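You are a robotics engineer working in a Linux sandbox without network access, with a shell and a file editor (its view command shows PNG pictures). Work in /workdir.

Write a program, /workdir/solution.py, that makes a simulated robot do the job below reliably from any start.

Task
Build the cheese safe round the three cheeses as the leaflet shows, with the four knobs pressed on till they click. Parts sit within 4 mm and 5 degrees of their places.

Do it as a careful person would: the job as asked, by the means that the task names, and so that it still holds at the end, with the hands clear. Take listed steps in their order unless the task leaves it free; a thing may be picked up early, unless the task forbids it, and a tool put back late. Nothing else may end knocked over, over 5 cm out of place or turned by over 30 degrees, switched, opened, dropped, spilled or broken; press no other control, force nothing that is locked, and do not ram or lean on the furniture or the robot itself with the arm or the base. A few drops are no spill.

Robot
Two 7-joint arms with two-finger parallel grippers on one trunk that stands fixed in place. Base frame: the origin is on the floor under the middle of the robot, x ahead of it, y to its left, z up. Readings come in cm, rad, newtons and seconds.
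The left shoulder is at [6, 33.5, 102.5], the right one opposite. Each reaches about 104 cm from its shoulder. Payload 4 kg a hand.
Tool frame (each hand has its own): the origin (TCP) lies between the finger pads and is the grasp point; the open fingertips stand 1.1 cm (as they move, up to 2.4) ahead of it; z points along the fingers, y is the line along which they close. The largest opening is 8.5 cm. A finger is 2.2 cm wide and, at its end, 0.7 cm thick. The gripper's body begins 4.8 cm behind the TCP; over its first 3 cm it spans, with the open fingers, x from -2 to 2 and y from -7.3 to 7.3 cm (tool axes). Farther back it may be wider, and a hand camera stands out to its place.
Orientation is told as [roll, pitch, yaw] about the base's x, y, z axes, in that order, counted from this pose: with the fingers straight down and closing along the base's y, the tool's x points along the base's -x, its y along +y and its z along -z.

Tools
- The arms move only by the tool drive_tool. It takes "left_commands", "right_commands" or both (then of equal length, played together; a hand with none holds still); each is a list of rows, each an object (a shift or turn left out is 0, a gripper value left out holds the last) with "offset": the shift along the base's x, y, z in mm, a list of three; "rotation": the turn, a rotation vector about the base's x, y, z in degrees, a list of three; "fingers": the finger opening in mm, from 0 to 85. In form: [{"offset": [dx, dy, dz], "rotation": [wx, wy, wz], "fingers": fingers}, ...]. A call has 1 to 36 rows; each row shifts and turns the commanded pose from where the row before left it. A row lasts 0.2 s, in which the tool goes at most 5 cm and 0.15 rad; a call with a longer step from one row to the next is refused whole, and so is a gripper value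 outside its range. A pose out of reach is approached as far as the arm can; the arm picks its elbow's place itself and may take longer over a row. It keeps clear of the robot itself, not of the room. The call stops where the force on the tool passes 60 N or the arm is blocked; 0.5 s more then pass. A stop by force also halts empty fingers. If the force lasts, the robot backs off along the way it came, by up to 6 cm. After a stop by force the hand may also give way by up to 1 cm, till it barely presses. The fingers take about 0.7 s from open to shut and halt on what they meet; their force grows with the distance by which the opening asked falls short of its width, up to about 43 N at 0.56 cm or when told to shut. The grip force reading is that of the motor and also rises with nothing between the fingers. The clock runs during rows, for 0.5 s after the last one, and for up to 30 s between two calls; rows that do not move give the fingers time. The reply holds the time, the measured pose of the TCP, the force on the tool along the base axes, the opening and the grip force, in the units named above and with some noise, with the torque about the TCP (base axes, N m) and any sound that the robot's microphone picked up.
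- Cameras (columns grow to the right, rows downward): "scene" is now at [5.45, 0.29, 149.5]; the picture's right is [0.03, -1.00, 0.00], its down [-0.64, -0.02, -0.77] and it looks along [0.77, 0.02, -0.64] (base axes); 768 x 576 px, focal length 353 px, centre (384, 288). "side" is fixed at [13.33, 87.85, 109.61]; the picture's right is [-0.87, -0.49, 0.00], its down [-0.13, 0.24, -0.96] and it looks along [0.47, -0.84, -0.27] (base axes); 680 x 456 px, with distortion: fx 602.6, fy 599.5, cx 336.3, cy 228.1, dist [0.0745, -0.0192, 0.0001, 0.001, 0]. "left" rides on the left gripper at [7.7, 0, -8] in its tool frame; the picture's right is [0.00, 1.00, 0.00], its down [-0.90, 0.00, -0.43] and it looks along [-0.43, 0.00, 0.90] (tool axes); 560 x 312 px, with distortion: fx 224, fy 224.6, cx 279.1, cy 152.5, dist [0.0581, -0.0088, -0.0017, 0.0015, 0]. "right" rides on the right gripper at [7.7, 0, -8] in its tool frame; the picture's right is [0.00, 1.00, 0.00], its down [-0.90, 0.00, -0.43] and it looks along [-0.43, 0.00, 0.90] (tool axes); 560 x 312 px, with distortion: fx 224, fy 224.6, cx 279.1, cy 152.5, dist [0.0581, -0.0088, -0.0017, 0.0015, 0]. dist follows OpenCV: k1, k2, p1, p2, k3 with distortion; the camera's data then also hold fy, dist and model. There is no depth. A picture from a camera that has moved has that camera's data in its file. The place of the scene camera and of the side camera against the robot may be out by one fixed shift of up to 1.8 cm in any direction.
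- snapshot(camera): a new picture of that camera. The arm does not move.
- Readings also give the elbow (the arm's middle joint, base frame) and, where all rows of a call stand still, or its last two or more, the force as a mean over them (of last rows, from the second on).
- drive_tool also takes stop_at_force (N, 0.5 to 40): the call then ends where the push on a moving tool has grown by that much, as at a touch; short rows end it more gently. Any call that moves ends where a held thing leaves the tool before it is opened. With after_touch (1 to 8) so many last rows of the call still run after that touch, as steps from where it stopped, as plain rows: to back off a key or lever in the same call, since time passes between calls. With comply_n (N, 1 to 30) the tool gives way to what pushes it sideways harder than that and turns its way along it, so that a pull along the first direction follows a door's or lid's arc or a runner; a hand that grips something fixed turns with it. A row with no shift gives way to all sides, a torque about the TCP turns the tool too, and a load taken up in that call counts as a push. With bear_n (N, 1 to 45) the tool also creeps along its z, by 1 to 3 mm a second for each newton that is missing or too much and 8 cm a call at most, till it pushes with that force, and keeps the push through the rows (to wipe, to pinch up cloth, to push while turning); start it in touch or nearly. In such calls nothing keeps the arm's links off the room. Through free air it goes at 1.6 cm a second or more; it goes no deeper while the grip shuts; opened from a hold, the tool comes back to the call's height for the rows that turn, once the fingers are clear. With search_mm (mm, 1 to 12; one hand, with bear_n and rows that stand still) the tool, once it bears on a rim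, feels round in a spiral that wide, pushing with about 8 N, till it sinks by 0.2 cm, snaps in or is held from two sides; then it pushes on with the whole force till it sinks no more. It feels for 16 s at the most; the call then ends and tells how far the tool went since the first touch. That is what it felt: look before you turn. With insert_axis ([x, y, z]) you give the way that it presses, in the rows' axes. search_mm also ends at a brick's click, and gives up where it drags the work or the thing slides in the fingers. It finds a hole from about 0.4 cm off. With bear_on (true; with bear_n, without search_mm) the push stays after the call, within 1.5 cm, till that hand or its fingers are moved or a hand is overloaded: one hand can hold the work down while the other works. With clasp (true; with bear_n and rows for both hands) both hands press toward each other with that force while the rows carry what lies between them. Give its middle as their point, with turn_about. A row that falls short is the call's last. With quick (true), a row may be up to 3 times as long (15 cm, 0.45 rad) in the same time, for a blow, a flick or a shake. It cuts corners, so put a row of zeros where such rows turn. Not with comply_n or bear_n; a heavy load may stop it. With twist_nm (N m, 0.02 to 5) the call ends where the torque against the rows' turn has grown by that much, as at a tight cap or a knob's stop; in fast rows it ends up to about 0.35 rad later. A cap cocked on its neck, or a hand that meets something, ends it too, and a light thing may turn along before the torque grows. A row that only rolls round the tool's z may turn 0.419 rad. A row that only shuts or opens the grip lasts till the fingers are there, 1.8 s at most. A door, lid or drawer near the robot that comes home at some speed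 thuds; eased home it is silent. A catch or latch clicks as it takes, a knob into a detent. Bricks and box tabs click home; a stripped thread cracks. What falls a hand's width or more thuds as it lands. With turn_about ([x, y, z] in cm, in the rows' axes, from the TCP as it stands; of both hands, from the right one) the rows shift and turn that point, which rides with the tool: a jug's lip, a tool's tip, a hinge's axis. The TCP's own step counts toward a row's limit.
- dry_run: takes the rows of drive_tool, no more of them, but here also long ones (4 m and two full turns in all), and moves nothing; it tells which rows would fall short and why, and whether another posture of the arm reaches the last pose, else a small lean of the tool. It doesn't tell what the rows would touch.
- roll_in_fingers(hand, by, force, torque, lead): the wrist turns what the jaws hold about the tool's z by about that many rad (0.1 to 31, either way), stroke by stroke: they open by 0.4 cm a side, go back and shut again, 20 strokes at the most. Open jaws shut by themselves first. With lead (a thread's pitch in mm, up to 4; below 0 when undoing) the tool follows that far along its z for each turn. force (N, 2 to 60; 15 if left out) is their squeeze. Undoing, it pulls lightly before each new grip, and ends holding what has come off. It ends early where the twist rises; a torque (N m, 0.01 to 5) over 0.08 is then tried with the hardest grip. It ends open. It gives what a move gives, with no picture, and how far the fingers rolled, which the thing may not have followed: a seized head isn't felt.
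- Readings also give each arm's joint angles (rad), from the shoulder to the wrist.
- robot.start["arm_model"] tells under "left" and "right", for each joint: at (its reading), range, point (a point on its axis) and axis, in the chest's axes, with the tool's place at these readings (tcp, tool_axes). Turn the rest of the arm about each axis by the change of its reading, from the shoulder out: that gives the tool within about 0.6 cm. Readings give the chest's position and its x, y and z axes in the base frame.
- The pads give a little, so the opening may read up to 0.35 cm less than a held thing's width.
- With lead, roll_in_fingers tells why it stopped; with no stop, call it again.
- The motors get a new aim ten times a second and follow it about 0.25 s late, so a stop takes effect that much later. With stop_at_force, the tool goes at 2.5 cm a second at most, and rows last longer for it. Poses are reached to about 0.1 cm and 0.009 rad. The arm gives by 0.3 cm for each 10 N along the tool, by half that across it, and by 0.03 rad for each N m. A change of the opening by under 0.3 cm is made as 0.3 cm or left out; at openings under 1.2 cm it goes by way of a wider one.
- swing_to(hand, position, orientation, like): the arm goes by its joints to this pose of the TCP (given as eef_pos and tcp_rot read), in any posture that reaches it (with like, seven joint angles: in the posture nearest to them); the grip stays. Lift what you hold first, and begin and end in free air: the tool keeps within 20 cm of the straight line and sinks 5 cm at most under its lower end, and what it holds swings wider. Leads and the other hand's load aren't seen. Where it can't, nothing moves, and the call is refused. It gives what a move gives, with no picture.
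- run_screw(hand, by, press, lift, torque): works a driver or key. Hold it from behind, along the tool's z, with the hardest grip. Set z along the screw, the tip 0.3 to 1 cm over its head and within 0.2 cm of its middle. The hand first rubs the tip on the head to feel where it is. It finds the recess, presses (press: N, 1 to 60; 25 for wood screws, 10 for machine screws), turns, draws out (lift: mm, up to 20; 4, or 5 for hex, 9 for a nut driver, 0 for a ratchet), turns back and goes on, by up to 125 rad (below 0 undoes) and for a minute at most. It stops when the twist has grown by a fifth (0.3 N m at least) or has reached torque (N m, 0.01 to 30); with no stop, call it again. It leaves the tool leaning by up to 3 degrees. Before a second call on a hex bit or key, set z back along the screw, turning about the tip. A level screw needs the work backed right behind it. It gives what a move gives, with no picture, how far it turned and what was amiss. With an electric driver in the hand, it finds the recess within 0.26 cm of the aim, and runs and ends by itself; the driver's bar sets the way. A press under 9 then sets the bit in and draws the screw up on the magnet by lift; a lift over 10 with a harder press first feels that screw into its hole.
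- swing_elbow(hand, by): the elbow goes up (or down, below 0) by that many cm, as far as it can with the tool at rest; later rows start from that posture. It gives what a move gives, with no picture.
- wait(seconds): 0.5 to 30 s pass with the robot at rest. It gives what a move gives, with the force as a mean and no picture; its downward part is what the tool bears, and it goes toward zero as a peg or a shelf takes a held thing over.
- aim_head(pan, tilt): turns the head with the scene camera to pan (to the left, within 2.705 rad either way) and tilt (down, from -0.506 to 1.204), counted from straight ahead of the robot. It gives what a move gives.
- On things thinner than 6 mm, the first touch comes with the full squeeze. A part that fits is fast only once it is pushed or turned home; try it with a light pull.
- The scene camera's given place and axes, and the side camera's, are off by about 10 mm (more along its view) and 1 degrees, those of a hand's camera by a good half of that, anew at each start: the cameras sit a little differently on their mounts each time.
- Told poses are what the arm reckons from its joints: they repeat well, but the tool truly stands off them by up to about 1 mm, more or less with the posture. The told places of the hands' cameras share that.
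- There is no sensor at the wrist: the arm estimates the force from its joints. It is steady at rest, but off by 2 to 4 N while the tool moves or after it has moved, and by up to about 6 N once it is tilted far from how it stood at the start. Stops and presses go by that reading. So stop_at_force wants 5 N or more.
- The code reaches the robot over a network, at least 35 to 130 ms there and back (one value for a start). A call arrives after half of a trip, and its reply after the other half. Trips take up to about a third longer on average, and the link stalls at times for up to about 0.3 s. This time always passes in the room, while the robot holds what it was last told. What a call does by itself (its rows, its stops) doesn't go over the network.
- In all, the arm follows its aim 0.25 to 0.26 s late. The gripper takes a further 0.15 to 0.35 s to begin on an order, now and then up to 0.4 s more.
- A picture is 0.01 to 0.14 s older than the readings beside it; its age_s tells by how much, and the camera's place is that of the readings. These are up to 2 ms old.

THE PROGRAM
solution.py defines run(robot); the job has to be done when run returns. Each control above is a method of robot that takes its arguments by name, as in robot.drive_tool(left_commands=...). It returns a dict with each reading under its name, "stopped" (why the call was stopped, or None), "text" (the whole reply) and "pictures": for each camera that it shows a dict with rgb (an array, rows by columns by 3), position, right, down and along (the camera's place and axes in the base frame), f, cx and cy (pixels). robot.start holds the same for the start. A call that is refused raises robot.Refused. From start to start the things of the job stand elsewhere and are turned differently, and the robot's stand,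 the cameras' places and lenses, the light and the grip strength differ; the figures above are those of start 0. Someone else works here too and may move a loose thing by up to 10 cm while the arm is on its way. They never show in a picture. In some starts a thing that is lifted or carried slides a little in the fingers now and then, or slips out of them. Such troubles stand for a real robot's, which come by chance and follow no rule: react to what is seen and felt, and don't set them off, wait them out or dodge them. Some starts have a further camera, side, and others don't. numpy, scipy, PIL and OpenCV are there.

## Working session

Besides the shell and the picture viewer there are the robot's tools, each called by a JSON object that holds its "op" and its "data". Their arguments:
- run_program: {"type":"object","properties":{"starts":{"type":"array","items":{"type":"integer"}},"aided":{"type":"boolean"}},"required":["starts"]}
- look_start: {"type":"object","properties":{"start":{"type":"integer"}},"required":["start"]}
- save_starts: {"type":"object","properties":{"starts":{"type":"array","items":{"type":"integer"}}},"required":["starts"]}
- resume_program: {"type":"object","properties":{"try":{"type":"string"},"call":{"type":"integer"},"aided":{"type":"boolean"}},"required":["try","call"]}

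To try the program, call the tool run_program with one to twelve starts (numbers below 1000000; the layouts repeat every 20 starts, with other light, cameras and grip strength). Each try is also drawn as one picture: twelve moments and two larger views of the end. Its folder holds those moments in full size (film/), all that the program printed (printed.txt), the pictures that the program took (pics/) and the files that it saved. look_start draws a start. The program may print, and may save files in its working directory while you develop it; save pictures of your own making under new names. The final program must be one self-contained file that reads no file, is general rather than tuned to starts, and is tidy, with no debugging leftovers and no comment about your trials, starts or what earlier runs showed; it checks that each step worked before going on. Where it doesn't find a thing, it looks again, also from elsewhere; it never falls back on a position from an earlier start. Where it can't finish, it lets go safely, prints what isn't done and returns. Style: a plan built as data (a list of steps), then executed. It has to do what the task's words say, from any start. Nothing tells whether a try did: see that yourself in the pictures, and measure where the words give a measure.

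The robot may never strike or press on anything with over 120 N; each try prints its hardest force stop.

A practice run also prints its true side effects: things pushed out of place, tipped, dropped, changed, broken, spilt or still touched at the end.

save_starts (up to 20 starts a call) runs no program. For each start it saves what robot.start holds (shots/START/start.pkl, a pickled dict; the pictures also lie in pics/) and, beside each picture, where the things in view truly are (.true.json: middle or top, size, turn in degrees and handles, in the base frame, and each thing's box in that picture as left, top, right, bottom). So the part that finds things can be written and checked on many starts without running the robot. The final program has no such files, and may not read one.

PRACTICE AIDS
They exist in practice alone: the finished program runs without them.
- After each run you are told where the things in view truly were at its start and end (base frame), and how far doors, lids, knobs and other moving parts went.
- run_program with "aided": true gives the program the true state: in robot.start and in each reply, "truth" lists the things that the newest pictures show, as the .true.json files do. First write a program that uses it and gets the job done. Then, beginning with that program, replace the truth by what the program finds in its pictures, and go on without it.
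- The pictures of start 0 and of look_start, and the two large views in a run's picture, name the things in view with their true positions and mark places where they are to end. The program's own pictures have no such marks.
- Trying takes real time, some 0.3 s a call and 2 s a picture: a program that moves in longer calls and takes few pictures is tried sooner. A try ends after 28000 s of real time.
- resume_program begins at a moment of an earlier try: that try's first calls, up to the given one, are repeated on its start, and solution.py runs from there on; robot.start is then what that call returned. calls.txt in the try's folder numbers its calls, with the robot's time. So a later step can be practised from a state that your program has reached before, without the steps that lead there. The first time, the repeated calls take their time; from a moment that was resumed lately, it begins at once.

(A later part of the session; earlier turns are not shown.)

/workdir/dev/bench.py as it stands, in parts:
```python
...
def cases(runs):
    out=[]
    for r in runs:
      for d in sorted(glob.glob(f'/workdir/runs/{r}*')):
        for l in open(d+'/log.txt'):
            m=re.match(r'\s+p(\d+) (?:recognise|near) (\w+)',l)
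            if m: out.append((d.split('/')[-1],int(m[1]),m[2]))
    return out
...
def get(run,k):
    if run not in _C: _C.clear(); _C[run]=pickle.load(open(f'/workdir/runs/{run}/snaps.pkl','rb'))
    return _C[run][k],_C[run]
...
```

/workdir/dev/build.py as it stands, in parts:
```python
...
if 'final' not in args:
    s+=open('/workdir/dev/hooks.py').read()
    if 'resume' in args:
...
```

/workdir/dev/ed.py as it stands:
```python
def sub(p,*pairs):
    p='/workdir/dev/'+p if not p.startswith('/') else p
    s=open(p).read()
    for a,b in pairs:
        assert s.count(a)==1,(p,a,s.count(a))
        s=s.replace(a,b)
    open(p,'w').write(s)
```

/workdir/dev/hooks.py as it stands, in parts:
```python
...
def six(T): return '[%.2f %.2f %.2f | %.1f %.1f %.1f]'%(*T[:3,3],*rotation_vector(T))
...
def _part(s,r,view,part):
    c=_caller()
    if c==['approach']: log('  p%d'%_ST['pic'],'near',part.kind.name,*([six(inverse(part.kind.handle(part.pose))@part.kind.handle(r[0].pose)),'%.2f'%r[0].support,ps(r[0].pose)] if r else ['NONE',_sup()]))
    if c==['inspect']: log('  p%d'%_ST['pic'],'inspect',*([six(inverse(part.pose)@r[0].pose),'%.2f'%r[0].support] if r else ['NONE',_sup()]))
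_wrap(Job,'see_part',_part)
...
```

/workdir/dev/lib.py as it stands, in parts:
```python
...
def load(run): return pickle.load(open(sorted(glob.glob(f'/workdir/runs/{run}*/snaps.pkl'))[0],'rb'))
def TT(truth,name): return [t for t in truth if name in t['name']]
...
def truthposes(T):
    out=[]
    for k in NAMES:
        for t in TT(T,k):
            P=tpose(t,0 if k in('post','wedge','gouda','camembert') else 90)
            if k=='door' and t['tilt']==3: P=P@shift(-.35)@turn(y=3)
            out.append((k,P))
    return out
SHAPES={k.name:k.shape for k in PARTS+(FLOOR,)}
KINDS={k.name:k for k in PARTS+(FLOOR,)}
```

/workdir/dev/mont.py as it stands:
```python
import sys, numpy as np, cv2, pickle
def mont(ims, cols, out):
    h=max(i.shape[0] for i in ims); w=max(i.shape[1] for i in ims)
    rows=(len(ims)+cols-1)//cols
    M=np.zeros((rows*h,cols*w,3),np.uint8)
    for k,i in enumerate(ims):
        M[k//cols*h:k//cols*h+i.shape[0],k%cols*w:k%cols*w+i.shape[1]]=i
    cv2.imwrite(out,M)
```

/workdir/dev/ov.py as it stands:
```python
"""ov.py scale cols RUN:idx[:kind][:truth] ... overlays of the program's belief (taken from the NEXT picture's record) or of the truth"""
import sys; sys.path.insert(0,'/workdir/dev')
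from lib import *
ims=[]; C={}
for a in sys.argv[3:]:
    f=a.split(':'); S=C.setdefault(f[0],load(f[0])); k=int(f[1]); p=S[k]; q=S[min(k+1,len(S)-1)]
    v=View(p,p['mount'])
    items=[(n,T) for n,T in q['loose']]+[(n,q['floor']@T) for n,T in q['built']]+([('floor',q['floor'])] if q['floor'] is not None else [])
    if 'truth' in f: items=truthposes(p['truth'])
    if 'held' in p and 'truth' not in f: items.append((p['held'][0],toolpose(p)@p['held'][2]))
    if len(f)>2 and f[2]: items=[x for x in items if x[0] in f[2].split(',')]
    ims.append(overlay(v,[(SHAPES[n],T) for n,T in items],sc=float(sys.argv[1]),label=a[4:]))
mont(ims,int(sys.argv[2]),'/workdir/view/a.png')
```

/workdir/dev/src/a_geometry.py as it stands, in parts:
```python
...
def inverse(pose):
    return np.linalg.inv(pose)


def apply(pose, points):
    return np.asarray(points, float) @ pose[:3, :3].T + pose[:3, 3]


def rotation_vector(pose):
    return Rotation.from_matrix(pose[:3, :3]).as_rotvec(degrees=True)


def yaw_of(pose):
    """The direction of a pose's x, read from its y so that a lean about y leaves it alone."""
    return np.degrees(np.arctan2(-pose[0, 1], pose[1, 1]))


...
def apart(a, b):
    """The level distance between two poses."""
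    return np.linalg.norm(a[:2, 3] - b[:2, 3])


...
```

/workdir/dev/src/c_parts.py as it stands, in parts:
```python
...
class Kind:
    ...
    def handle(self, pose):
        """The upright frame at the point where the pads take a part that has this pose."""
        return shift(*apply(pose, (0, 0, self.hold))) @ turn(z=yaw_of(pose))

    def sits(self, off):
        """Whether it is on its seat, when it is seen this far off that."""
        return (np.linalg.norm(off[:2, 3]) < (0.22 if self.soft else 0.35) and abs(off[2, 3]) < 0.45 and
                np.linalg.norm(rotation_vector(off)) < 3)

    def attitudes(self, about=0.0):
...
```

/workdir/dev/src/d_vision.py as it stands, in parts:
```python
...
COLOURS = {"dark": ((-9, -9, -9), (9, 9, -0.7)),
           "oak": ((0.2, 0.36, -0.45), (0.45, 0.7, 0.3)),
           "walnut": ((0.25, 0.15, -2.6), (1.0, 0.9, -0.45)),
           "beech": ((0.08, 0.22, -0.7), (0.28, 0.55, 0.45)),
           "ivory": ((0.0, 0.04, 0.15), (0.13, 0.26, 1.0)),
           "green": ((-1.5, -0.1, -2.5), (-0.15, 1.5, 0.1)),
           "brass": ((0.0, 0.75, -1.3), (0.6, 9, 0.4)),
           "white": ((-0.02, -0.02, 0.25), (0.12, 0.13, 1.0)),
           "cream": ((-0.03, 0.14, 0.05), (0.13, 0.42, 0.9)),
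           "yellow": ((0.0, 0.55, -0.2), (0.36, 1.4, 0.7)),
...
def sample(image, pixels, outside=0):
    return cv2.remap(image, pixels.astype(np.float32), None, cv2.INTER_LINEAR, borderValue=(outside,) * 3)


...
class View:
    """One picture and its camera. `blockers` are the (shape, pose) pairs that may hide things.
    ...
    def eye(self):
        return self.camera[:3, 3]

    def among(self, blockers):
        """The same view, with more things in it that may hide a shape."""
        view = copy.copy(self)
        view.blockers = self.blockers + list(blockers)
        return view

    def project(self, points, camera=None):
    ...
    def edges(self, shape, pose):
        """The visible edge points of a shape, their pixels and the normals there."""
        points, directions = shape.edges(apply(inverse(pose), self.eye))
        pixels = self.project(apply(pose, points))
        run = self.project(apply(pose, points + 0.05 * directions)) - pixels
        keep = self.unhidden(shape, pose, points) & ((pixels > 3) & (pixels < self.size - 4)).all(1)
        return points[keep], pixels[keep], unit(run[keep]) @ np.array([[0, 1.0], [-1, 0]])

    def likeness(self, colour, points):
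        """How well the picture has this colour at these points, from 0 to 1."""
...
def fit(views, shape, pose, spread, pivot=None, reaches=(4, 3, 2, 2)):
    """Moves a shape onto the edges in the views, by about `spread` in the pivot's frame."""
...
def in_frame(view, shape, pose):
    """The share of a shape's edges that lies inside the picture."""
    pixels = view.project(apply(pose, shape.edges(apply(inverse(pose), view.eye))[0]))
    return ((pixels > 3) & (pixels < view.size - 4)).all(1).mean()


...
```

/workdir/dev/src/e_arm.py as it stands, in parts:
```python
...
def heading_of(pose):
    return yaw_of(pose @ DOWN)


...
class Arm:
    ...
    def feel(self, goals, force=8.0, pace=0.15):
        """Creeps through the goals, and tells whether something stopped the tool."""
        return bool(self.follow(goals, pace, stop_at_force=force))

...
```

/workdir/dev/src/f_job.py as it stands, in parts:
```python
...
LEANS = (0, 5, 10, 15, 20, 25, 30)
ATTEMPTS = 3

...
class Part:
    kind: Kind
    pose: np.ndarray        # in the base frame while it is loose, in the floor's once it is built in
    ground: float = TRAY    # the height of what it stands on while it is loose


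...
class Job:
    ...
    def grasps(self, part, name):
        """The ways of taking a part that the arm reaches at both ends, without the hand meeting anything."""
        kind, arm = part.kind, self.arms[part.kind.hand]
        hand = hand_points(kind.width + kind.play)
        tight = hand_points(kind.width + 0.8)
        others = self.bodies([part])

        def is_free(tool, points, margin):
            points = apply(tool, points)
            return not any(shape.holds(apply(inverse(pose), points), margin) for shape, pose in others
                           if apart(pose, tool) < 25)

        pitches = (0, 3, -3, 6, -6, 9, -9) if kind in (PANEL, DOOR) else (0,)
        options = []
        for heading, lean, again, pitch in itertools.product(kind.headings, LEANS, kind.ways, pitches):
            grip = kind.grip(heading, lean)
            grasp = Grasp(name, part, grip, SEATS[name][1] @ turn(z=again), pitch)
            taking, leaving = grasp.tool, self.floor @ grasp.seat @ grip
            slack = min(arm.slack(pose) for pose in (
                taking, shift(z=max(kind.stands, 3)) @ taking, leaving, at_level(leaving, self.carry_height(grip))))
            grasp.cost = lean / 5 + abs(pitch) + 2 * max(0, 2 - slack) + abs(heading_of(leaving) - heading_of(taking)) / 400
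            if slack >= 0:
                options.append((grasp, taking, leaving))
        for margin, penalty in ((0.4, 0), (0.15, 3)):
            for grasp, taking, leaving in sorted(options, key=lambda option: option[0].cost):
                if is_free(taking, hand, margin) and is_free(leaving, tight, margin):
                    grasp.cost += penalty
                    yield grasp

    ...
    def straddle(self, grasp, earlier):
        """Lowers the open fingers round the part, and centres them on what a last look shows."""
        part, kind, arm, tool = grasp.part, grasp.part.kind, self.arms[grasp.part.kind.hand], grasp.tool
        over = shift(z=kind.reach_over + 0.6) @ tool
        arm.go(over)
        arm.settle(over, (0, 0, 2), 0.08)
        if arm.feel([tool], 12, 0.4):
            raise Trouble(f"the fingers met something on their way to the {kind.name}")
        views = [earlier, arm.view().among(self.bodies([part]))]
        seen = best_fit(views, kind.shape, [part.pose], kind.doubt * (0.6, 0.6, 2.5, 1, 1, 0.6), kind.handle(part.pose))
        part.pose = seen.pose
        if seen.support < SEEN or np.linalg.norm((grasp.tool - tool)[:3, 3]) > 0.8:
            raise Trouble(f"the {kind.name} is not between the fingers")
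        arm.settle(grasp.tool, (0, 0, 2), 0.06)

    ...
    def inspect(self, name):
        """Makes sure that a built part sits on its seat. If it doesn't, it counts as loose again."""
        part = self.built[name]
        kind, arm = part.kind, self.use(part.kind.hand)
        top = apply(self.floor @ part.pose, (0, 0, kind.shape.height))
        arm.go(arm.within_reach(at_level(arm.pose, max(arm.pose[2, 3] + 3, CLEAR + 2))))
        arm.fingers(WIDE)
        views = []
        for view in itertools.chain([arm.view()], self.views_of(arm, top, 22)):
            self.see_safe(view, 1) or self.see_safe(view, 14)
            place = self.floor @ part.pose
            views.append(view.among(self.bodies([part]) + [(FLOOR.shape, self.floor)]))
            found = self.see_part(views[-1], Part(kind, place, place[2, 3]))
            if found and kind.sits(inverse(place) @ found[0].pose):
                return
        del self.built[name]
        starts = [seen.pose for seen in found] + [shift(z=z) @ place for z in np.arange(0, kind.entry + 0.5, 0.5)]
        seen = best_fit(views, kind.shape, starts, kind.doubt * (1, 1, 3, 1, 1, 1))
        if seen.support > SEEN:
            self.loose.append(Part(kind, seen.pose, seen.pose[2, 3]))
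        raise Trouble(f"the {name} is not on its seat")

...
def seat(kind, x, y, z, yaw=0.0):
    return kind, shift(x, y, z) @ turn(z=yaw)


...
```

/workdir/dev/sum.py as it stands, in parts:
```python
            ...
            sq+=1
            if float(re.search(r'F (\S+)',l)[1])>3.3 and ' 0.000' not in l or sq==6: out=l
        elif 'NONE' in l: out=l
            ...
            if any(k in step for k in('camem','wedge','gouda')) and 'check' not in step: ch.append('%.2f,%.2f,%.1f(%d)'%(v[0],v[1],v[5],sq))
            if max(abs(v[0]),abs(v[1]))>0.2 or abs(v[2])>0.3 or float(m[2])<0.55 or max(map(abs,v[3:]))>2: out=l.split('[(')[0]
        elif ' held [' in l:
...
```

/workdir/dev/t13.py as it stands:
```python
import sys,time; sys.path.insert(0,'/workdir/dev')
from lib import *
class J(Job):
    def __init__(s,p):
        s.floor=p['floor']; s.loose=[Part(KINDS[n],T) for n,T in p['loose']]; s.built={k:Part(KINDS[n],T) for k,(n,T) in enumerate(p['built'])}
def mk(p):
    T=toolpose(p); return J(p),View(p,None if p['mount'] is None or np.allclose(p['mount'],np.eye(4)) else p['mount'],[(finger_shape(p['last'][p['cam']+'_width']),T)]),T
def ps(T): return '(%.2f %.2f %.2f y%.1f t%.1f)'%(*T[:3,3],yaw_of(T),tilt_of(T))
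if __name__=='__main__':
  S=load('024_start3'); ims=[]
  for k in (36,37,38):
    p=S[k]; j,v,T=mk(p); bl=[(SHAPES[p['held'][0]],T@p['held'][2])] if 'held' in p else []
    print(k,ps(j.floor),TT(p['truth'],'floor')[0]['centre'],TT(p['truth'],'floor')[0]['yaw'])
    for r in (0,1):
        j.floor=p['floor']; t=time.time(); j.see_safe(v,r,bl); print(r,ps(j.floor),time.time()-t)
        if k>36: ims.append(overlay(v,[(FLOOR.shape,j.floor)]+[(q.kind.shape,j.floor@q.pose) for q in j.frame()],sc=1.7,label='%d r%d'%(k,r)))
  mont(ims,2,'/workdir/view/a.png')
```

```bash
cd /workdir && python3 dev/sum.py 029; grep -A60 "== press on the back right" runs/029_start4/log.txt | cut -c1-220 | head -60
```

```text
## 029_start0 ['elbows 41.5 44.31 calls 831 real 760'] swings 1 snaps 4
   front left post |  p32 held [0.18 0.04 -0.42 | -0.0 -0.5 0.1] 0.58 0.85
   camembert |  squeeze #304 5.175 -> w 5.20 F 1.5 [57.21, 48.09, 77.27]
   blue cheese wedge |  p48 near wedge NONE 0.18 0.17 0.16 0.15 0.15
   back panel |  p71 inspect [-0.08 0.33 0.05 | -0.2 0.0 0.1] 0.86
   right panel |  p75 inspect [0.01 -0.30 0.05 | -0.0 -0.0 -0.1] 0.91
   door |  p83 inspect [0.04 -0.29 0.01 | -1.2 -0.3 -0.0] 0.98
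   back left knob |  p84 near knob [1.56 -0.17 -0.11 | 0.0 0.0 0.0] 0.68 (54.05 -20.47 74.21 y-0.0 t0.0)
   back left knob |  p88 inspect [-0.17 -0.21 -0.17 | 0.0 0.0 0.0] 0.66
   back left knob |  #655 t940 r [65.35, 12.08, 92.31] F [-0.9, -0.1, 1.5] w 0.0 22.9 stopped in row 2 (right hand): the arm was blocked; the commanded pose is now the measured one {'heard':
   back right knob |  p90 near knob [1.63 -0.06 0.03 | 0.0 0.0 0.0] 0.86 (53.89 -25.59 74.36 y-0.0 t0.0)
   front left knob |  p96 near knob [1.58 -0.08 -0.05 | 0.0 0.0 0.0] 0.86 (53.68 -30.84 74.31 y-0.0 t0.0)
   front right knob |  p102 near knob [1.47 -0.14 -0.05 | 0.0 0.0 0.0] 0.77 (53.49 -36.02 74.32 y-0.0 t0.0)
   cheeses -0.02,0.01,-0.0(8) -0.01,-0.03,-0.1(1) -0.02,0.10,-0.1(1)
## 029_start17 ['elbows 34.01 52.71 calls 786 real 687'] swings 4 snaps 4
   back right post |  p23 near post [-0.00 0.04 -0.02 | 0.0 0.0 -1.0] 0.50 (39.37 -31.61 74.27 y-96.6 t0.3)
   back right post |  p27 inspect [0.77 0.07 0.05 | 1.6 -0.6 171.5] 0.55
   camembert |  p42 near camembert [0.04 0.13 0.00 | 0.0 0.0 0.0] 0.52 (33.20 27.85 74.39 y-0.0 t0.0)
   camembert |  squeeze #299 5.165 -> w 5.29 F 0.7 [33.33, 27.84, 77.35]
   left panel |  p62 inspect [-0.05 0.28 0.06 | -0.1 0.0 0.2] 0.94
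   back panel |  p66 inspect [0.03 0.28 0.06 | -0.2 -0.1 -0.4] 0.91
   cheeses 0.04,-0.02,0.0(9) 0.10,-0.05,0.4(1) -0.01,0.05,0.6(1)
## 029_start3 ['elbows 44.39 52.79 calls 829 real 724'] swings 3 snaps 4
   back left post |  p19 twoview [0.02 0.07 0.27 | -0.1 -0.1 0.6] 0.80 (45.48 -33.46 74.50 y10.5 t0.0)
   camembert |  p41 near camembert NONE 0.34 0.32 0.32 0.27 0.25
   back panel |  p69 inspect [-0.06 0.29 0.06 | -0.0 0.1 0.4] 0.89
   right panel |  p73 inspect [0.02 0.32 0.05 | -0.3 -0.1 0.1] 0.90
   door |  p79 twoview [-0.07 0.01 0.07 | -0.1 4.5 0.0] 0.81 (63.58 -32.57 74.52 y9.7 t4.0)
   door |  p81 inspect [0.01 -0.36 0.08 | -1.4 -0.4 0.1] 0.90
   door |  p82 inspect [-0.45 0.13 0.01 | 0.9 1.7 0.1] 0.97
   door |  p83 inspect [-1.93 -0.07 0.16 | -0.5 7.8 -0.3] 0.95
   door |  p84 inspect [-0.50 -0.22 0.03 | -1.0 1.8 0.0] 0.92
   door |  p84 twoview [-0.03 0.28 -0.01 | 1.3 0.0 -0.1] 0.90 (44.56 -7.20 76.62 y3.8 t1.9)
   door |  TROUBLE Trouble('the door is not on its seat')
   door |  p86 twoview [-0.01 0.21 0.80 | 5.1 2.6 -0.1] 0.81 (44.54 -6.44 77.49 y3.6 t3.6)
   door |  TROUBLE Trouble('the door is not between the fingers')
   door |  p87 near door [-0.03 0.15 -0.82 | 0.0 0.0 0.3] 0.93 (44.98 -7.59 76.66 y3.8 t2.9)
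   door |  p90 inspect [-0.03 -0.29 0.02 | -0.9 0.2 0.1] 0.96
   cheeses -0.02,0.03,0.0(5) -0.01,-0.05,0.4(1) -0.11,0.05,0.5(1)
## 029_start4 ['elbows 39.71 51.59 calls 707 real 609'] swings 1 snaps 1
   find the posts, panels, door and knobs |  p18 recognise door []
   camembert |  squeeze #303 5.175 -> w 5.28 F 1.0 [58.11, 35.39, 77.33]
   left panel |  p63 inspect [0.10 -0.44 0.06 | 0.2 -0.2 0.2] 0.82
   left panel |  p64 inspect [0.16 0.28 0.03 | -0.1 -0.5 0.1] 0.90
   back panel |  p68 inspect [-0.08 0.21 0.04 | -0.2 -0.1 0.0] 0.94
   right panel |  p72 inspect [-0.03 0.52 0.07 | 0.1 -0.2 0.3] 0.78
   door |  p80 held [0.03 0.03 -0.95 | 0.3 0.0 0.2] 0.84 0.88
   door |  p81 inspect [0.35 -0.17 -0.06 | -0.8 -1.6 0.0] 0.94
   back left knob |  p83 near knob [1.34 -0.23 -0.22 | 0.0 0.0 0.0] 0.74 (54.18 -26.86 74.16 y-0.0 t0.0)
   back left knob |  p87 inspect [-0.09 0.19 0.02 | 0.0 0.0 0.0] 0.54
   back right knob |  p89 near knob [1.48 -0.20 -0.00 | 0.0 0.0 0.0] 0.79 (53.70 -32.05 74.35 y-0.0 t0.0)
   back right knob |  #666 t880 r [53.75, -32.05, 91.27] F [0.5, -0.5, 1.8] w 0.0 22.1 stopped in row 5 (right hand): the held thing left the tool; the commanded pose is now the measured one 
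   back right knob |  TROUBLE Trouble('the right hand lost its part')
   back right knob |  SLIP back right knob tool (53.76 -32.06 91.29 y-134.8 t0.4) picked (53.76 -32.02 74.46 y-0.0 t0.0)
   back right knob |  TRUTH [([66.9, 1.7, 88.9], -95.0, 0), ([55.8, -34.1, 75.4], -107.0, 0), ([53.1, -37.2, 75.4], -96.0, 0)]
   back right knob |  p93 near knob [2.10 -2.12 -0.11 | 0.0 0.0 0.0] 0.80 (55.86 -34.14 74.35 y-0.0 t0.0)
   back right knob |  TROUBLE Trouble('the fingers met something on their way to the knob')
   back right knob |  TROUBLE Trouble('the fingers met something on their way to the knob')
   cheeses 0.09,-0.05,0.0(8) 0.00,-0.00,0.4(1) 0.01,-0.05,0.4(2)
== press on the back right knob  (call 643, 568 s real)
  choose (52.22 -31.85 74.35 y-0.0 t0.0) pick h45 lean 0 pitch 0 -> h47 cost 0.0
  p89 near knob [1.48 -0.20 -0.00 | 0.0 0.0 0.0] 0.79 (53.70 -32.05 74.35 y-0.0 t0.0)
  choose (53.70 -32.05 74.35 y-0.0 t0.0) pick h45 lean 0 pitch 0 -> h47 cost 0.0
  p90 near knob [0.01 -0.01 0.00 | 0.0 0.0 0.0] 0.81 (53.71 -32.05 74.35 y-0.0 t0.0)
    #657 t871 r {'stop_at_force': 12} [53.67, -32.01, 77.11] F [1.1, -1.5, 1.6] w 3.84 0.0  
  p91 twoview [0.05 0.04 0.11 | 0.0 0.0 0.0] 0.83 (53.76 -32.02 74.46 y-0.0 t0.0)
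    squeeze #664 0.000 -> w 2.08 F 26.9 [53.81, -32.05, 77.12]
    #666 t880 r  [53.75, -32.05, 91.27] F [0.5, -0.5, 1.8] w 0.0 22.1 stopped in row 5 (right hand): the held thing left the tool; the commanded pose is now the measured one {'stopped in row 5 (right hand)': 'the held th
  TROUBLE Trouble('the right hand lost its part')
  SLIP back right knob tool (53.76 -32.06 91.29 y-134.8 t0.4) picked (53.76 -32.02 74.46 y-0.0 t0.0)
  TRUTH [([66.9, 1.7, 88.9], -95.0, 0), ([55.8, -34.1, 75.4], -107.0, 0), ([53.1, -37.2, 75.4], -96.0, 0)]
== press on the back right knob  (call 677, 587 s real)
  choose (53.76 -32.02 74.46 y-0.0 t0.0) pick h45 lean 0 pitch 0 -> h47 cost 0.0
  p93 near knob [2.10 -2.12 -0.11 | 0.0 0.0 0.0] 0.80 (55.86 -34.14 74.35 y-0.0 t0.0)
  choose (55.86 -34.14 74.35 y-0.0 t0.0) pick h45 lean 0 pitch 0 -> h47 cost 0.0
  p94 near knob [-0.05 -0.02 -0.05 | 0.0 0.0 0.0] 0.74 (55.82 -34.16 74.30 y-0.0 t0.0)
    #689 t904 r {'stop_at_force': 12} [56.07, -34.24, 77.96] F [0.1, 0.3, 4.6] w 3.88 0.1 stopped in row 6 (right hand): the force on the tool changed by as much as was asked; the commanded pose now lies on the row's lin
  TROUBLE Trouble('the fingers met something on their way to the knob')
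== press on the back right knob  (call 694, 598 s real)
  choose (55.82 -34.16 74.30 y-0.0 t0.0) pick h45 lean 0 pitch 0 -> h47 cost 0.0
  p95 near knob [-0.02 -0.01 -0.00 | 0.0 0.0 0.0] 0.74 (55.80 -34.18 74.30 y-0.0 t0.0)
    #700 t918 r {'stop_at_force': 12} [56.03, -34.34, 77.93] F [0.3, -0.6, 3.2] w 3.92 0.0 stopped in row 6 (right hand): the force on the tool changed by as much as was asked; the commanded pose now lies on the row's li
  TROUBLE Trouble('the fingers met something on their way to the knob')
elbows 39.71 51.59 calls 707 real 609
```

```bash
cd /workdir && grep -A12 "== slide in the door" runs/029_start4/log.txt runs/029_start0/log.txt -h | cut -c1-200; grep -h "near panel\|near door\|stock" runs/029_start4/log.txt | cut -c1-330; python3 - <<'E'
import sys; sys.path.insert(0,'dev')
from lib import *
for r in ('029_start4','029_start0'):
    S=load(r); last=None
    for k,p in enumerate(S):
        t=[x['centre'] for x in TT(p['truth'] or [],'knob') if x['centre'][2]<76]
        if t and t[0]!=last and (last is None or abs(t[0][1]-last[1])<2): print(r,k,p['name'],t[0]); last=t[0]
E
```

```text
== slide in the door  (call 556, 495 s real)
  choose (76.38 -37.13 74.42 y-6.3 t1.8) pick h84 lean 0 pitch -6 -> h92 cost 7.1
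  p78 near door [0.15 -0.06 -0.01 | 0.0 0.0 0.0] 0.88 (76.23 -37.33 74.43 y-6.3 t3.1)
    #565 t758 r {'stop_at_force': 12} [76.78, -37.12, 88.58] F [0.3, 0.4, 1.2] w 2.24 0.1  
  p79 twoview [0.01 -0.00 0.05 | 0.4 0.1 -0.0] 0.81 (76.24 -37.25 74.48 y-6.3 t3.1)
    squeeze #571 0.000 -> w 0.52 F 24.9 [76.7, -37.09, 88.65]
  p80 held [0.03 0.03 -0.95 | 0.3 0.0 0.2] 0.84 0.88
  p80 safe True (59.41 -6.22 74.00 y1.9 t0.0) 0.78 0.78 0.78 0.77 0.77 [([59.4, -6.3, 75.3], -88.0, 0)]
    #581 t777 r {'stop_at_force': 7} [52.13, -6.41, 102.33] F [-0.7, -0.9, 1.1] w 0.48 24.6  
    #582 t784 r {'stop_at_force': 8} [52.17, -6.38, 91.5] F [1.2, -1.1, 0.9] w 0.48 24.5  
  p81 safe True (59.43 -6.22 74.00 y2.0 t0.0) 0.78 0.77 0.77 0.77 0.75 [([59.4, -6.3, 75.3], -88.0, 0)]
  p81 inspect [0.35 -0.17 -0.06 | -0.8 -1.6 0.0] 0.94
  p82 safe True (59.41 -6.25 74.00 y1.8 t0.0) 0.67 0.67 0.67 0.67 0.66 [([59.4, -6.3, 75.3], -88.0, 0)]
--
== slide in the door  (call 562, 526 s real)
  choose (76.55 -29.01 74.40 y-2.0 t2.5) pick h88 lean 0 pitch -6 -> h76 cost 7.6
  p80 near door [0.19 -0.06 -0.03 | 0.0 0.0 0.1] 0.88 (76.62 -28.97 74.38 y-1.9 t3.0)
    #571 t829 r {'stop_at_force': 12} [77.24, -29.02, 88.57] F [0.2, 0.5, -1.7] w 2.23 0.0  
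  p81 twoview [-0.00 -0.01 0.00 | -0.1 -0.1 -0.0] 0.86 (76.63 -29.02 74.38 y-1.9 t3.0)
    squeeze #578 0.000 -> w 0.49 F 39.9 [77.09, -29.02, 88.57]
  p82 held [-0.01 0.09 0.02 | 0.4 0.0 0.1] 0.97 0.97
  p82 safe True (56.71 6.05 74.00 y-14.2 t0.0) 0.76 0.75 0.75 0.75 0.75 [([56.6, 5.9, 75.3], -104.0, 0)]
    settle 6 [-0.05  0.03 -0.13] J [ 0.7  0.8 -0.2  0.8  0.1  1.6  0.5]
    #593 t855 r {'stop_at_force': 7} [49.8, 7.85, 101.46] F [-0.1, 0.3, -1.7] w 0.49 39.8  
    #594 t863 r {'stop_at_force': 8} [49.82, 7.83, 90.89] F [-1.2, -2.1, 2.1] w 0.49 39.9  
  p83 safe True (56.72 6.02 74.00 y-14.1 t0.0) 0.77 0.76 0.76 0.76 0.76 [([56.6, 5.9, 75.3], -104.0, 0)]
  p83 inspect [0.04 -0.29 0.01 | -1.2 -0.3 -0.0] 0.98
  stock ['post(58.39 -32.51 84.30 y-6.1', 'post(57.83 -37.72 84.32 y-96.1', 'post(57.23 -42.92 84.29 y-6.7', 'post(58.95 -27.29 84.28 y-95.3', 'knob(51.07 -42.19 75.45 y-0.0', 'knob(52.84 -26.64 75.49 y-0.0', 'knob(51.66 -37.00 75.48 y-0.0', 'knob(52.22 -31.85 75.45 y-0.0', 'panel(72.20 -36.62 83.65 y-6.2', 'panel(68.24 -36.18 8
  stock ['roof(70.67 23.43 77.52 y-18.5', 'gouda(53.43 21.39 76.04 y162.0', 'camembert(58.11 35.36 76.02 y-0.0', 'wedge(55.68 27.92 76.27 y-18.3']
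  p60 near panel [0.01 -0.02 0.00 | 0.0 0.0 -0.0] 0.81 (64.39 -35.78 74.47 y-6.3 t1.0)
  p65 near panel [-0.02 -0.02 -0.02 | 0.0 0.0 -0.0] 0.90 (68.43 -36.30 74.45 y-6.3 t1.4)
  p69 near panel [-0.00 -0.05 -0.02 | 0.0 0.0 -0.1] 0.84 (72.24 -36.82 74.43 y-6.3 t1.0)
  p78 near door [0.15 -0.06 -0.01 | 0.0 0.0 0.0] 0.88 (76.23 -37.33 74.43 y-6.3 t3.1)
029_start4 0 find the floor [52.9, -26.6, 75.4]
029_start4 80 slide in the door [54.3, -26.9, 75.4]
029_start0 0 find the floor [52.5, -20.4, 75.4]
029_start0 82 slide in the door [54.0, -20.5, 75.4]
```

```bash
cd /workdir && sed -i "s/v=View(p,p\['mount'\])/v=View(p,p['mount'])/" dev/ov.py && python3 dev/ov.py 1.3 2 029_start17:23:post 029_start17:42:camembert 029_start4:95:knob 029_start4:79:door
```

```text
(no output)
```

View /workdir/view/a.png

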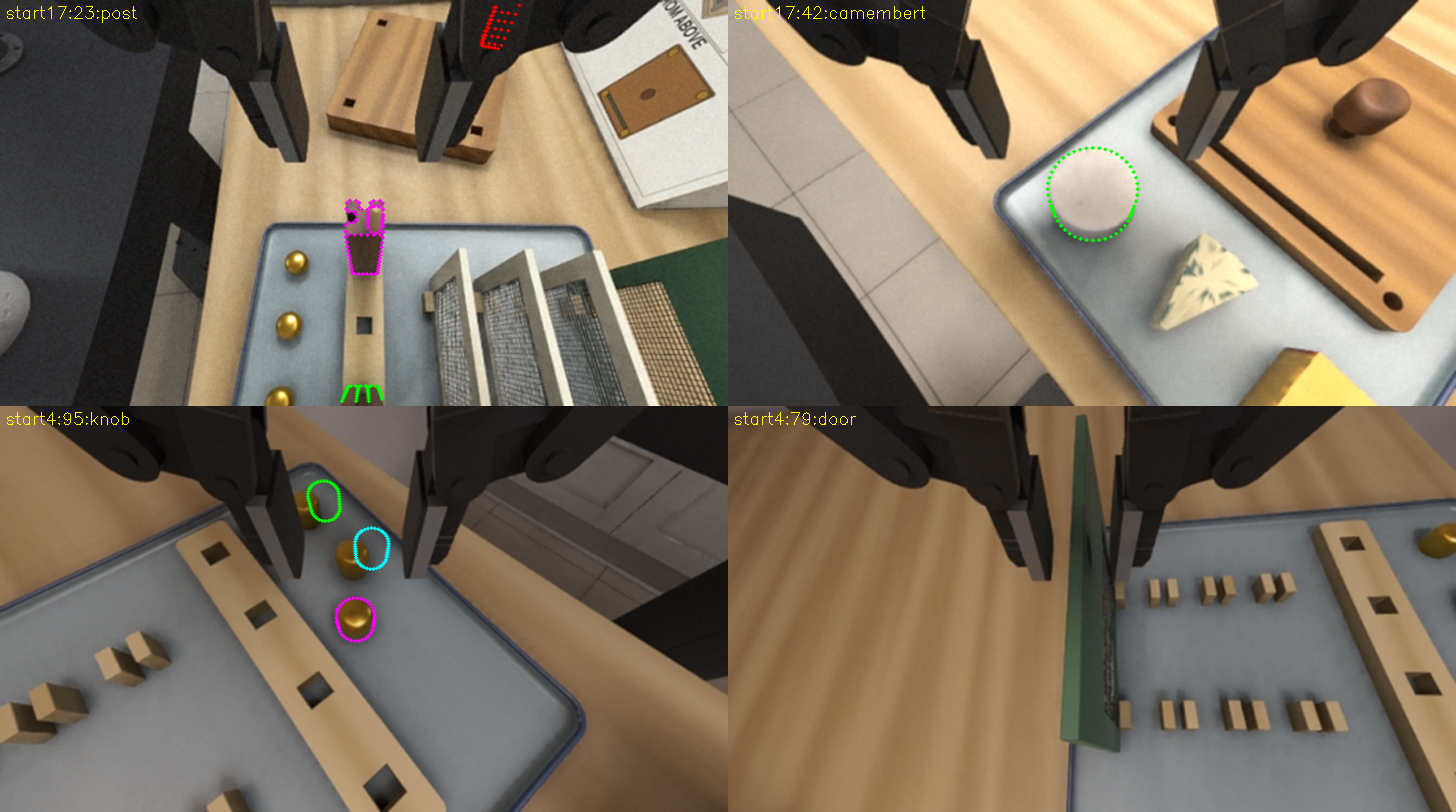

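```bash
cd /workdir && cat > dev/t17.py <<'E'
"""colour statistics at true poses"""
import sys; sys.path.insert(0,'/workdir/dev')
from t13 import *
import collections
from multiprocessing import Pool
def one(d):
    out=[]
    for k,p in enumerate(pickle.load(open(d+'/snaps.pkl','rb'))):
        if p['cam']=='scene' or not p['truth'] or 'held' in p or p['mount'] is None or np.allclose(p['mount'],np.eye(4)): continue
        j,v,T=mk(p); tp=truthposes(p['truth'])
        for n,P in tp:
            kind=KINDS[n]
            if n=='floor' or P[2,3]>74.8 or in_frame(v,kind.shape,P)<.9 or apart(P,T)>12: continue
            vv=v.among([(SHAPES[m],Q) for m,Q in tp if Q is not P and m!='floor']); s=fit([vv],kind.shape,P,kind.doubt,kind.handle(P))
            if s.support<.6 or len(vv.edges(kind.shape,s.pose)[0])<.8*len(View.edges(v.__class__.__new__(v.__class__) if 0 else v.among([]),kind.shape,s.pose)[0]): continue
            for col,pts,pres in kind.shape.patches:
                if pres:
                    W=apply(s.pose,pts)[None]; out.append((n,col,d.split('/')[-1][4:],k,float(v.likeness(col,W).mean()),np.median(sample(v.tones,v.project(W))[0],0)))
    return out
if __name__=='__main__':
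    D=[d for r in sys.argv[1:] for d in sorted(glob.glob(f'/workdir/runs/{r}*'))]
    with Pool(2) as P: R=[x for r in P.map(one,D) for x in r]
    G=collections.defaultdict(list)
    for x in R: G[x[:2]].append(x)
    for key,X in G.items():
        L=np.array([x[4] for x in X]); Tn=np.array([x[5] for x in X])
        print(key,len(X),'like p2 %.2f p10 %.2f p50 %.2f'%tuple(np.percentile(L,[2,10,50])),'lo',np.percentile(Tn,2,0).round(2),'hi',np.percentile(Tn,98,0).round(2),COLOURS[key[1]])
        print('     ',*['%s:%d %.2f %s'%(x[2],x[3],x[4],x[5].round(2)) for x in sorted(X,key=lambda x:x[4])[:3]])
E
OMP_NUM_THREADS=1 python3 dev/t17.py 024 028 029
```

```text
('post', 'walnut') 198 like p2 0.40 p10 0.60 p50 0.93 lo [ 0.19  0.14 -1.14] hi [ 0.4   0.38 -0.32] ((0.25, 0.15, -2.6), (1.0, 0.9, -0.45))
      start2:28 0.00 [ 0.16  0.23 -0.63] start17:23 0.10 [ 0.18  0.15 -0.19] start17:30 0.34 [ 0.15  0.13 -1.05]
('post', 'beech') 198 like p2 0.63 p10 1.00 p50 1.00 lo [ 0.11  0.28 -0.65] hi [0.28 0.45 0.19] ((0.08, 0.22, -0.7), (0.28, 0.55, 0.45))
      start2:18 0.00 [ 0.1   0.13 -1.01] start2:28 0.00 [ 0.07  0.09 -0.67] start17:30 0.00 [0. 0. 0.]
('panel', 'ivory') 186 like p2 0.20 p10 0.60 p50 1.00 lo [ 0.    0.08 -0.62] hi [0.12 0.17 0.5 ] ((0.0, 0.04, 0.15), (0.13, 0.26, 1.0))
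      start0:35 0.20 [ 0.09  0.11 -0.73] start17:29 0.20 [ 0.07  0.09 -0.66] start3:24 0.20 [ 0.1   0.14 -0.63]
('knob', 'brass') 234 like p2 0.00 p10 0.80 p50 0.81 lo [ 0.18  0.36 -0.76] hi [ 0.37  1.29 -0.02] ((0.0, 0.75, -1.3), (0.6, 9, 0.4))
      start17:79 0.00 [ 0.03  0.04 -0.41] start0:85 0.00 [ 0.07  0.09 -0.92] start2:69 0.00 [ 0.1   0.15 -0.43]
('roof', 'oak') 25 like p2 0.46 p10 0.50 p50 0.92 lo [ 0.25  0.32 -0.87] hi [ 0.35  0.43 -0.12] ((0.2, 0.36, -0.45), (0.45, 0.7, 0.3))
      start17:71 0.42 [ 0.3   0.37 -0.72] start17:72 0.50 [ 0.25  0.3  -0.83] start2:60 0.50 [ 0.29  0.41 -0.39]
('roof', 'walnut') 25 like p2 0.44 p10 0.72 p50 0.99 lo [ 0.2   0.14 -1.01] hi [ 0.4   0.32 -0.3 ] ((0.25, 0.15, -2.6), (1.0, 0.9, -0.45))
      start17:40 0.22 [ 0.2   0.16 -0.24] start10:45 0.68 [ 0.21  0.15 -0.45] start10:33 0.69 [ 0.21  0.15 -0.48]
('camembert', 'white') 34 like p2 0.08 p10 0.27 p50 1.00 lo [ 0.    0.01 -0.17] hi [0.13 0.11 0.41] ((-0.02, -0.02, 0.25), (0.12, 0.13, 1.0))
      start4:44 0.02 [ 0.13  0.1  -0.26] start17:43 0.11 [ 0.07  0.08 -0.09] start0:44 0.19 [ 0.11  0.1  -0.13]
('wedge', 'cream') 53 like p2 0.08 p10 0.78 p50 1.00 lo [ 0.07  0.21 -0.25] hi [0.15 0.3  0.33] ((-0.03, 0.14, 0.05), (0.13, 0.42, 0.9))
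      start3:45 0.00 [ 0.1   0.2  -0.25] start0:53 0.08 [ 0.14  0.28 -0.29] start0:44 0.16 [ 0.11  0.23 -0.01]
('gouda', 'yellow') 48 like p2 0.67 p10 0.99 p50 1.00 lo [ 0.24  0.64 -0.25] hi [0.32 0.81 0.09] ((0.0, 0.55, -0.2), (0.36, 1.4, 0.7))
      start17:53 0.63 [ 0.26  0.65 -0.24] start0:58 0.67 [ 0.33  0.77 -0.29] start4:54 0.76 [ 0.31  0.7  -0.23]
('door', 'green') 33 like p2 0.40 p10 0.40 p50 0.80 lo [-0.3   0.23 -0.97] hi [-0.12  0.35 -0.24] ((-1.5, -0.1, -2.5), (-0.15, 1.5, 0.1))
      start5:49 0.40 [-0.15  0.33 -0.97] start5:46 0.40 [-0.16  0.35 -0.87] start3:62 0.40 [-0.29  0.29 -0.93]
```

```bash
cd /workdir && python3 - <<'E'
import sys,re; sys.path.insert(0,'dev')
from ed import sub
sub('src/d_vision.py',('"walnut": ((0.25, 0.15, -2.6), (1.0, 0.9, -0.45))','"walnut": ((0.19, 0.13, -2.6), (1.0, 0.9, -0.38))'),
('"white": ((-0.02, -0.02, 0.25)','"white": ((0.0, 0.0, 0.12)'),('"cream": ((-0.03, 0.14, 0.05), (0.13,','"cream": ((-0.03, 0.14, -0.03), (0.14,'),
('"oak": ((0.2, 0.36, -0.45)','"oak": ((0.2, 0.33, -0.6)'))
sub('src/c_parts.py',('''    def sits(self, off):
        """Whether it is on its seat, when it is seen this far off that."""
        return (np.linalg.norm(off[:2, 3]) < (0.22 if self.soft else 0.35) and abs(off[2, 3]) < 0.45 and
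                np.linalg.norm(rotation_vector(off)) < 3)
''','''    def sits(self, place, seen):
        """Whether it is seen on its seat. Only a cheese can stand a little off; the rest fit or don't."""
        off = inverse(self.handle(place)) @ self.handle(seen)
        return np.linalg.norm(off[:2, 3]) < (0.22 if self.soft else 0.6) and abs(off[2, 3]) < 0.45 and abs(yaw_of(off)) < 3
'''))
sub('src/f_job.py',('kind.sits(inverse(place) @ found[0].pose)','kind.sits(place, found[0].pose)'),
('''while it is loose
''','''while it is loose
    barred: tuple = ()      # headings at which the fingers met something beside it
'''),
('''            if slack >= 0:
                options''','''            grasp.cost += sum(6 * np.cos(np.radians(heading_of(taking) - barred)) ** 2 for barred in part.barred)
            if slack >= 0:
                options'''),
('''        if arm.feel([tool], 12, 0.4):
''','''        if arm.feel([tool], 12, 0.4):
            part.barred += (heading_of(tool),)
'''),('ATTEMPTS = 3','ATTEMPTS = 5'))
sub('hooks.py',("*([six(inverse(part.pose)@r[0].pose),'%.2f'%r[0].support] if r","*([six(inverse(part.kind.handle(part.pose))@part.kind.handle(r[0].pose)),'%.2f'%r[0].support] if r"))
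s=open('dev/sum.py').read().replace("if max(abs(v[0]),abs(v[1]))>0.2 or","if max(abs(v[0]),abs(v[1]))>(0.4 if 'panel' in step or 'door' in step else 0.22) or").replace("or sq==6","or sq==12")
open('dev/sum.py','w').write(s)
E
python3 dev/build.py && OMP_NUM_THREADS=1 python3 dev/bench.py all 028 029 | grep -v "bad 0 sup min 0.[6-9]"
```

```text
1604 lines
028_start3 15 post far err 5.26 91 sup 0.83 true 0.87
028_start5 67 knob near err 5.21 0 sup 0.77 true 0.82
029_start0 18 door far err 2.97 23 sup 0.44 true 0.00
029_start0 48 wedge near err 9.00 0 sup 0.00 true 0.71
029_start17 16 knob far err 5.07 0 sup 0.52 true 0.49
029_start17 16 door far err 20.86 0 sup 0.49 true 0.00
029_start17 84 knob near err 5.22 0 sup 0.75 true 0.88
029_start3 15 post far err 5.21 91 sup 0.82 true 0.85
029_start3 16 door far err 21.13 3 sup 0.50 true 0.00
029_start3 41 camembert near err 9.00 0 sup 0.00 true 0.70
029_start4 18 door far err 9.00 0 sup 0.00 true 0.00
post far 52 bad 2 sup min 0.72 med 0.79 err med 0.12 max 0.29 yaw max 3.1 t 1.3
knob near 30 bad 2 sup min 0.68 med 0.79 err med 0.06 max 0.18 yaw max 0.0 t 0.1
knob far 39 bad 1 sup min 0.52 med 0.71 err med 0.15 max 0.34 yaw max 0.0 t 0.3
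door far 17 bad 4 sup min 0.53 med 0.92 err med 0.11 max 0.23 yaw max 1.2 t 0.6
camembert near 9 bad 1 sup min 0.54 med 0.75 err med 0.14 max 0.24 yaw max 0.0 t 0.1
wedge near 8 bad 1 sup min 0.73 med 0.77 err med 0.16 max 0.22 yaw max 0.9 t 0.3
```

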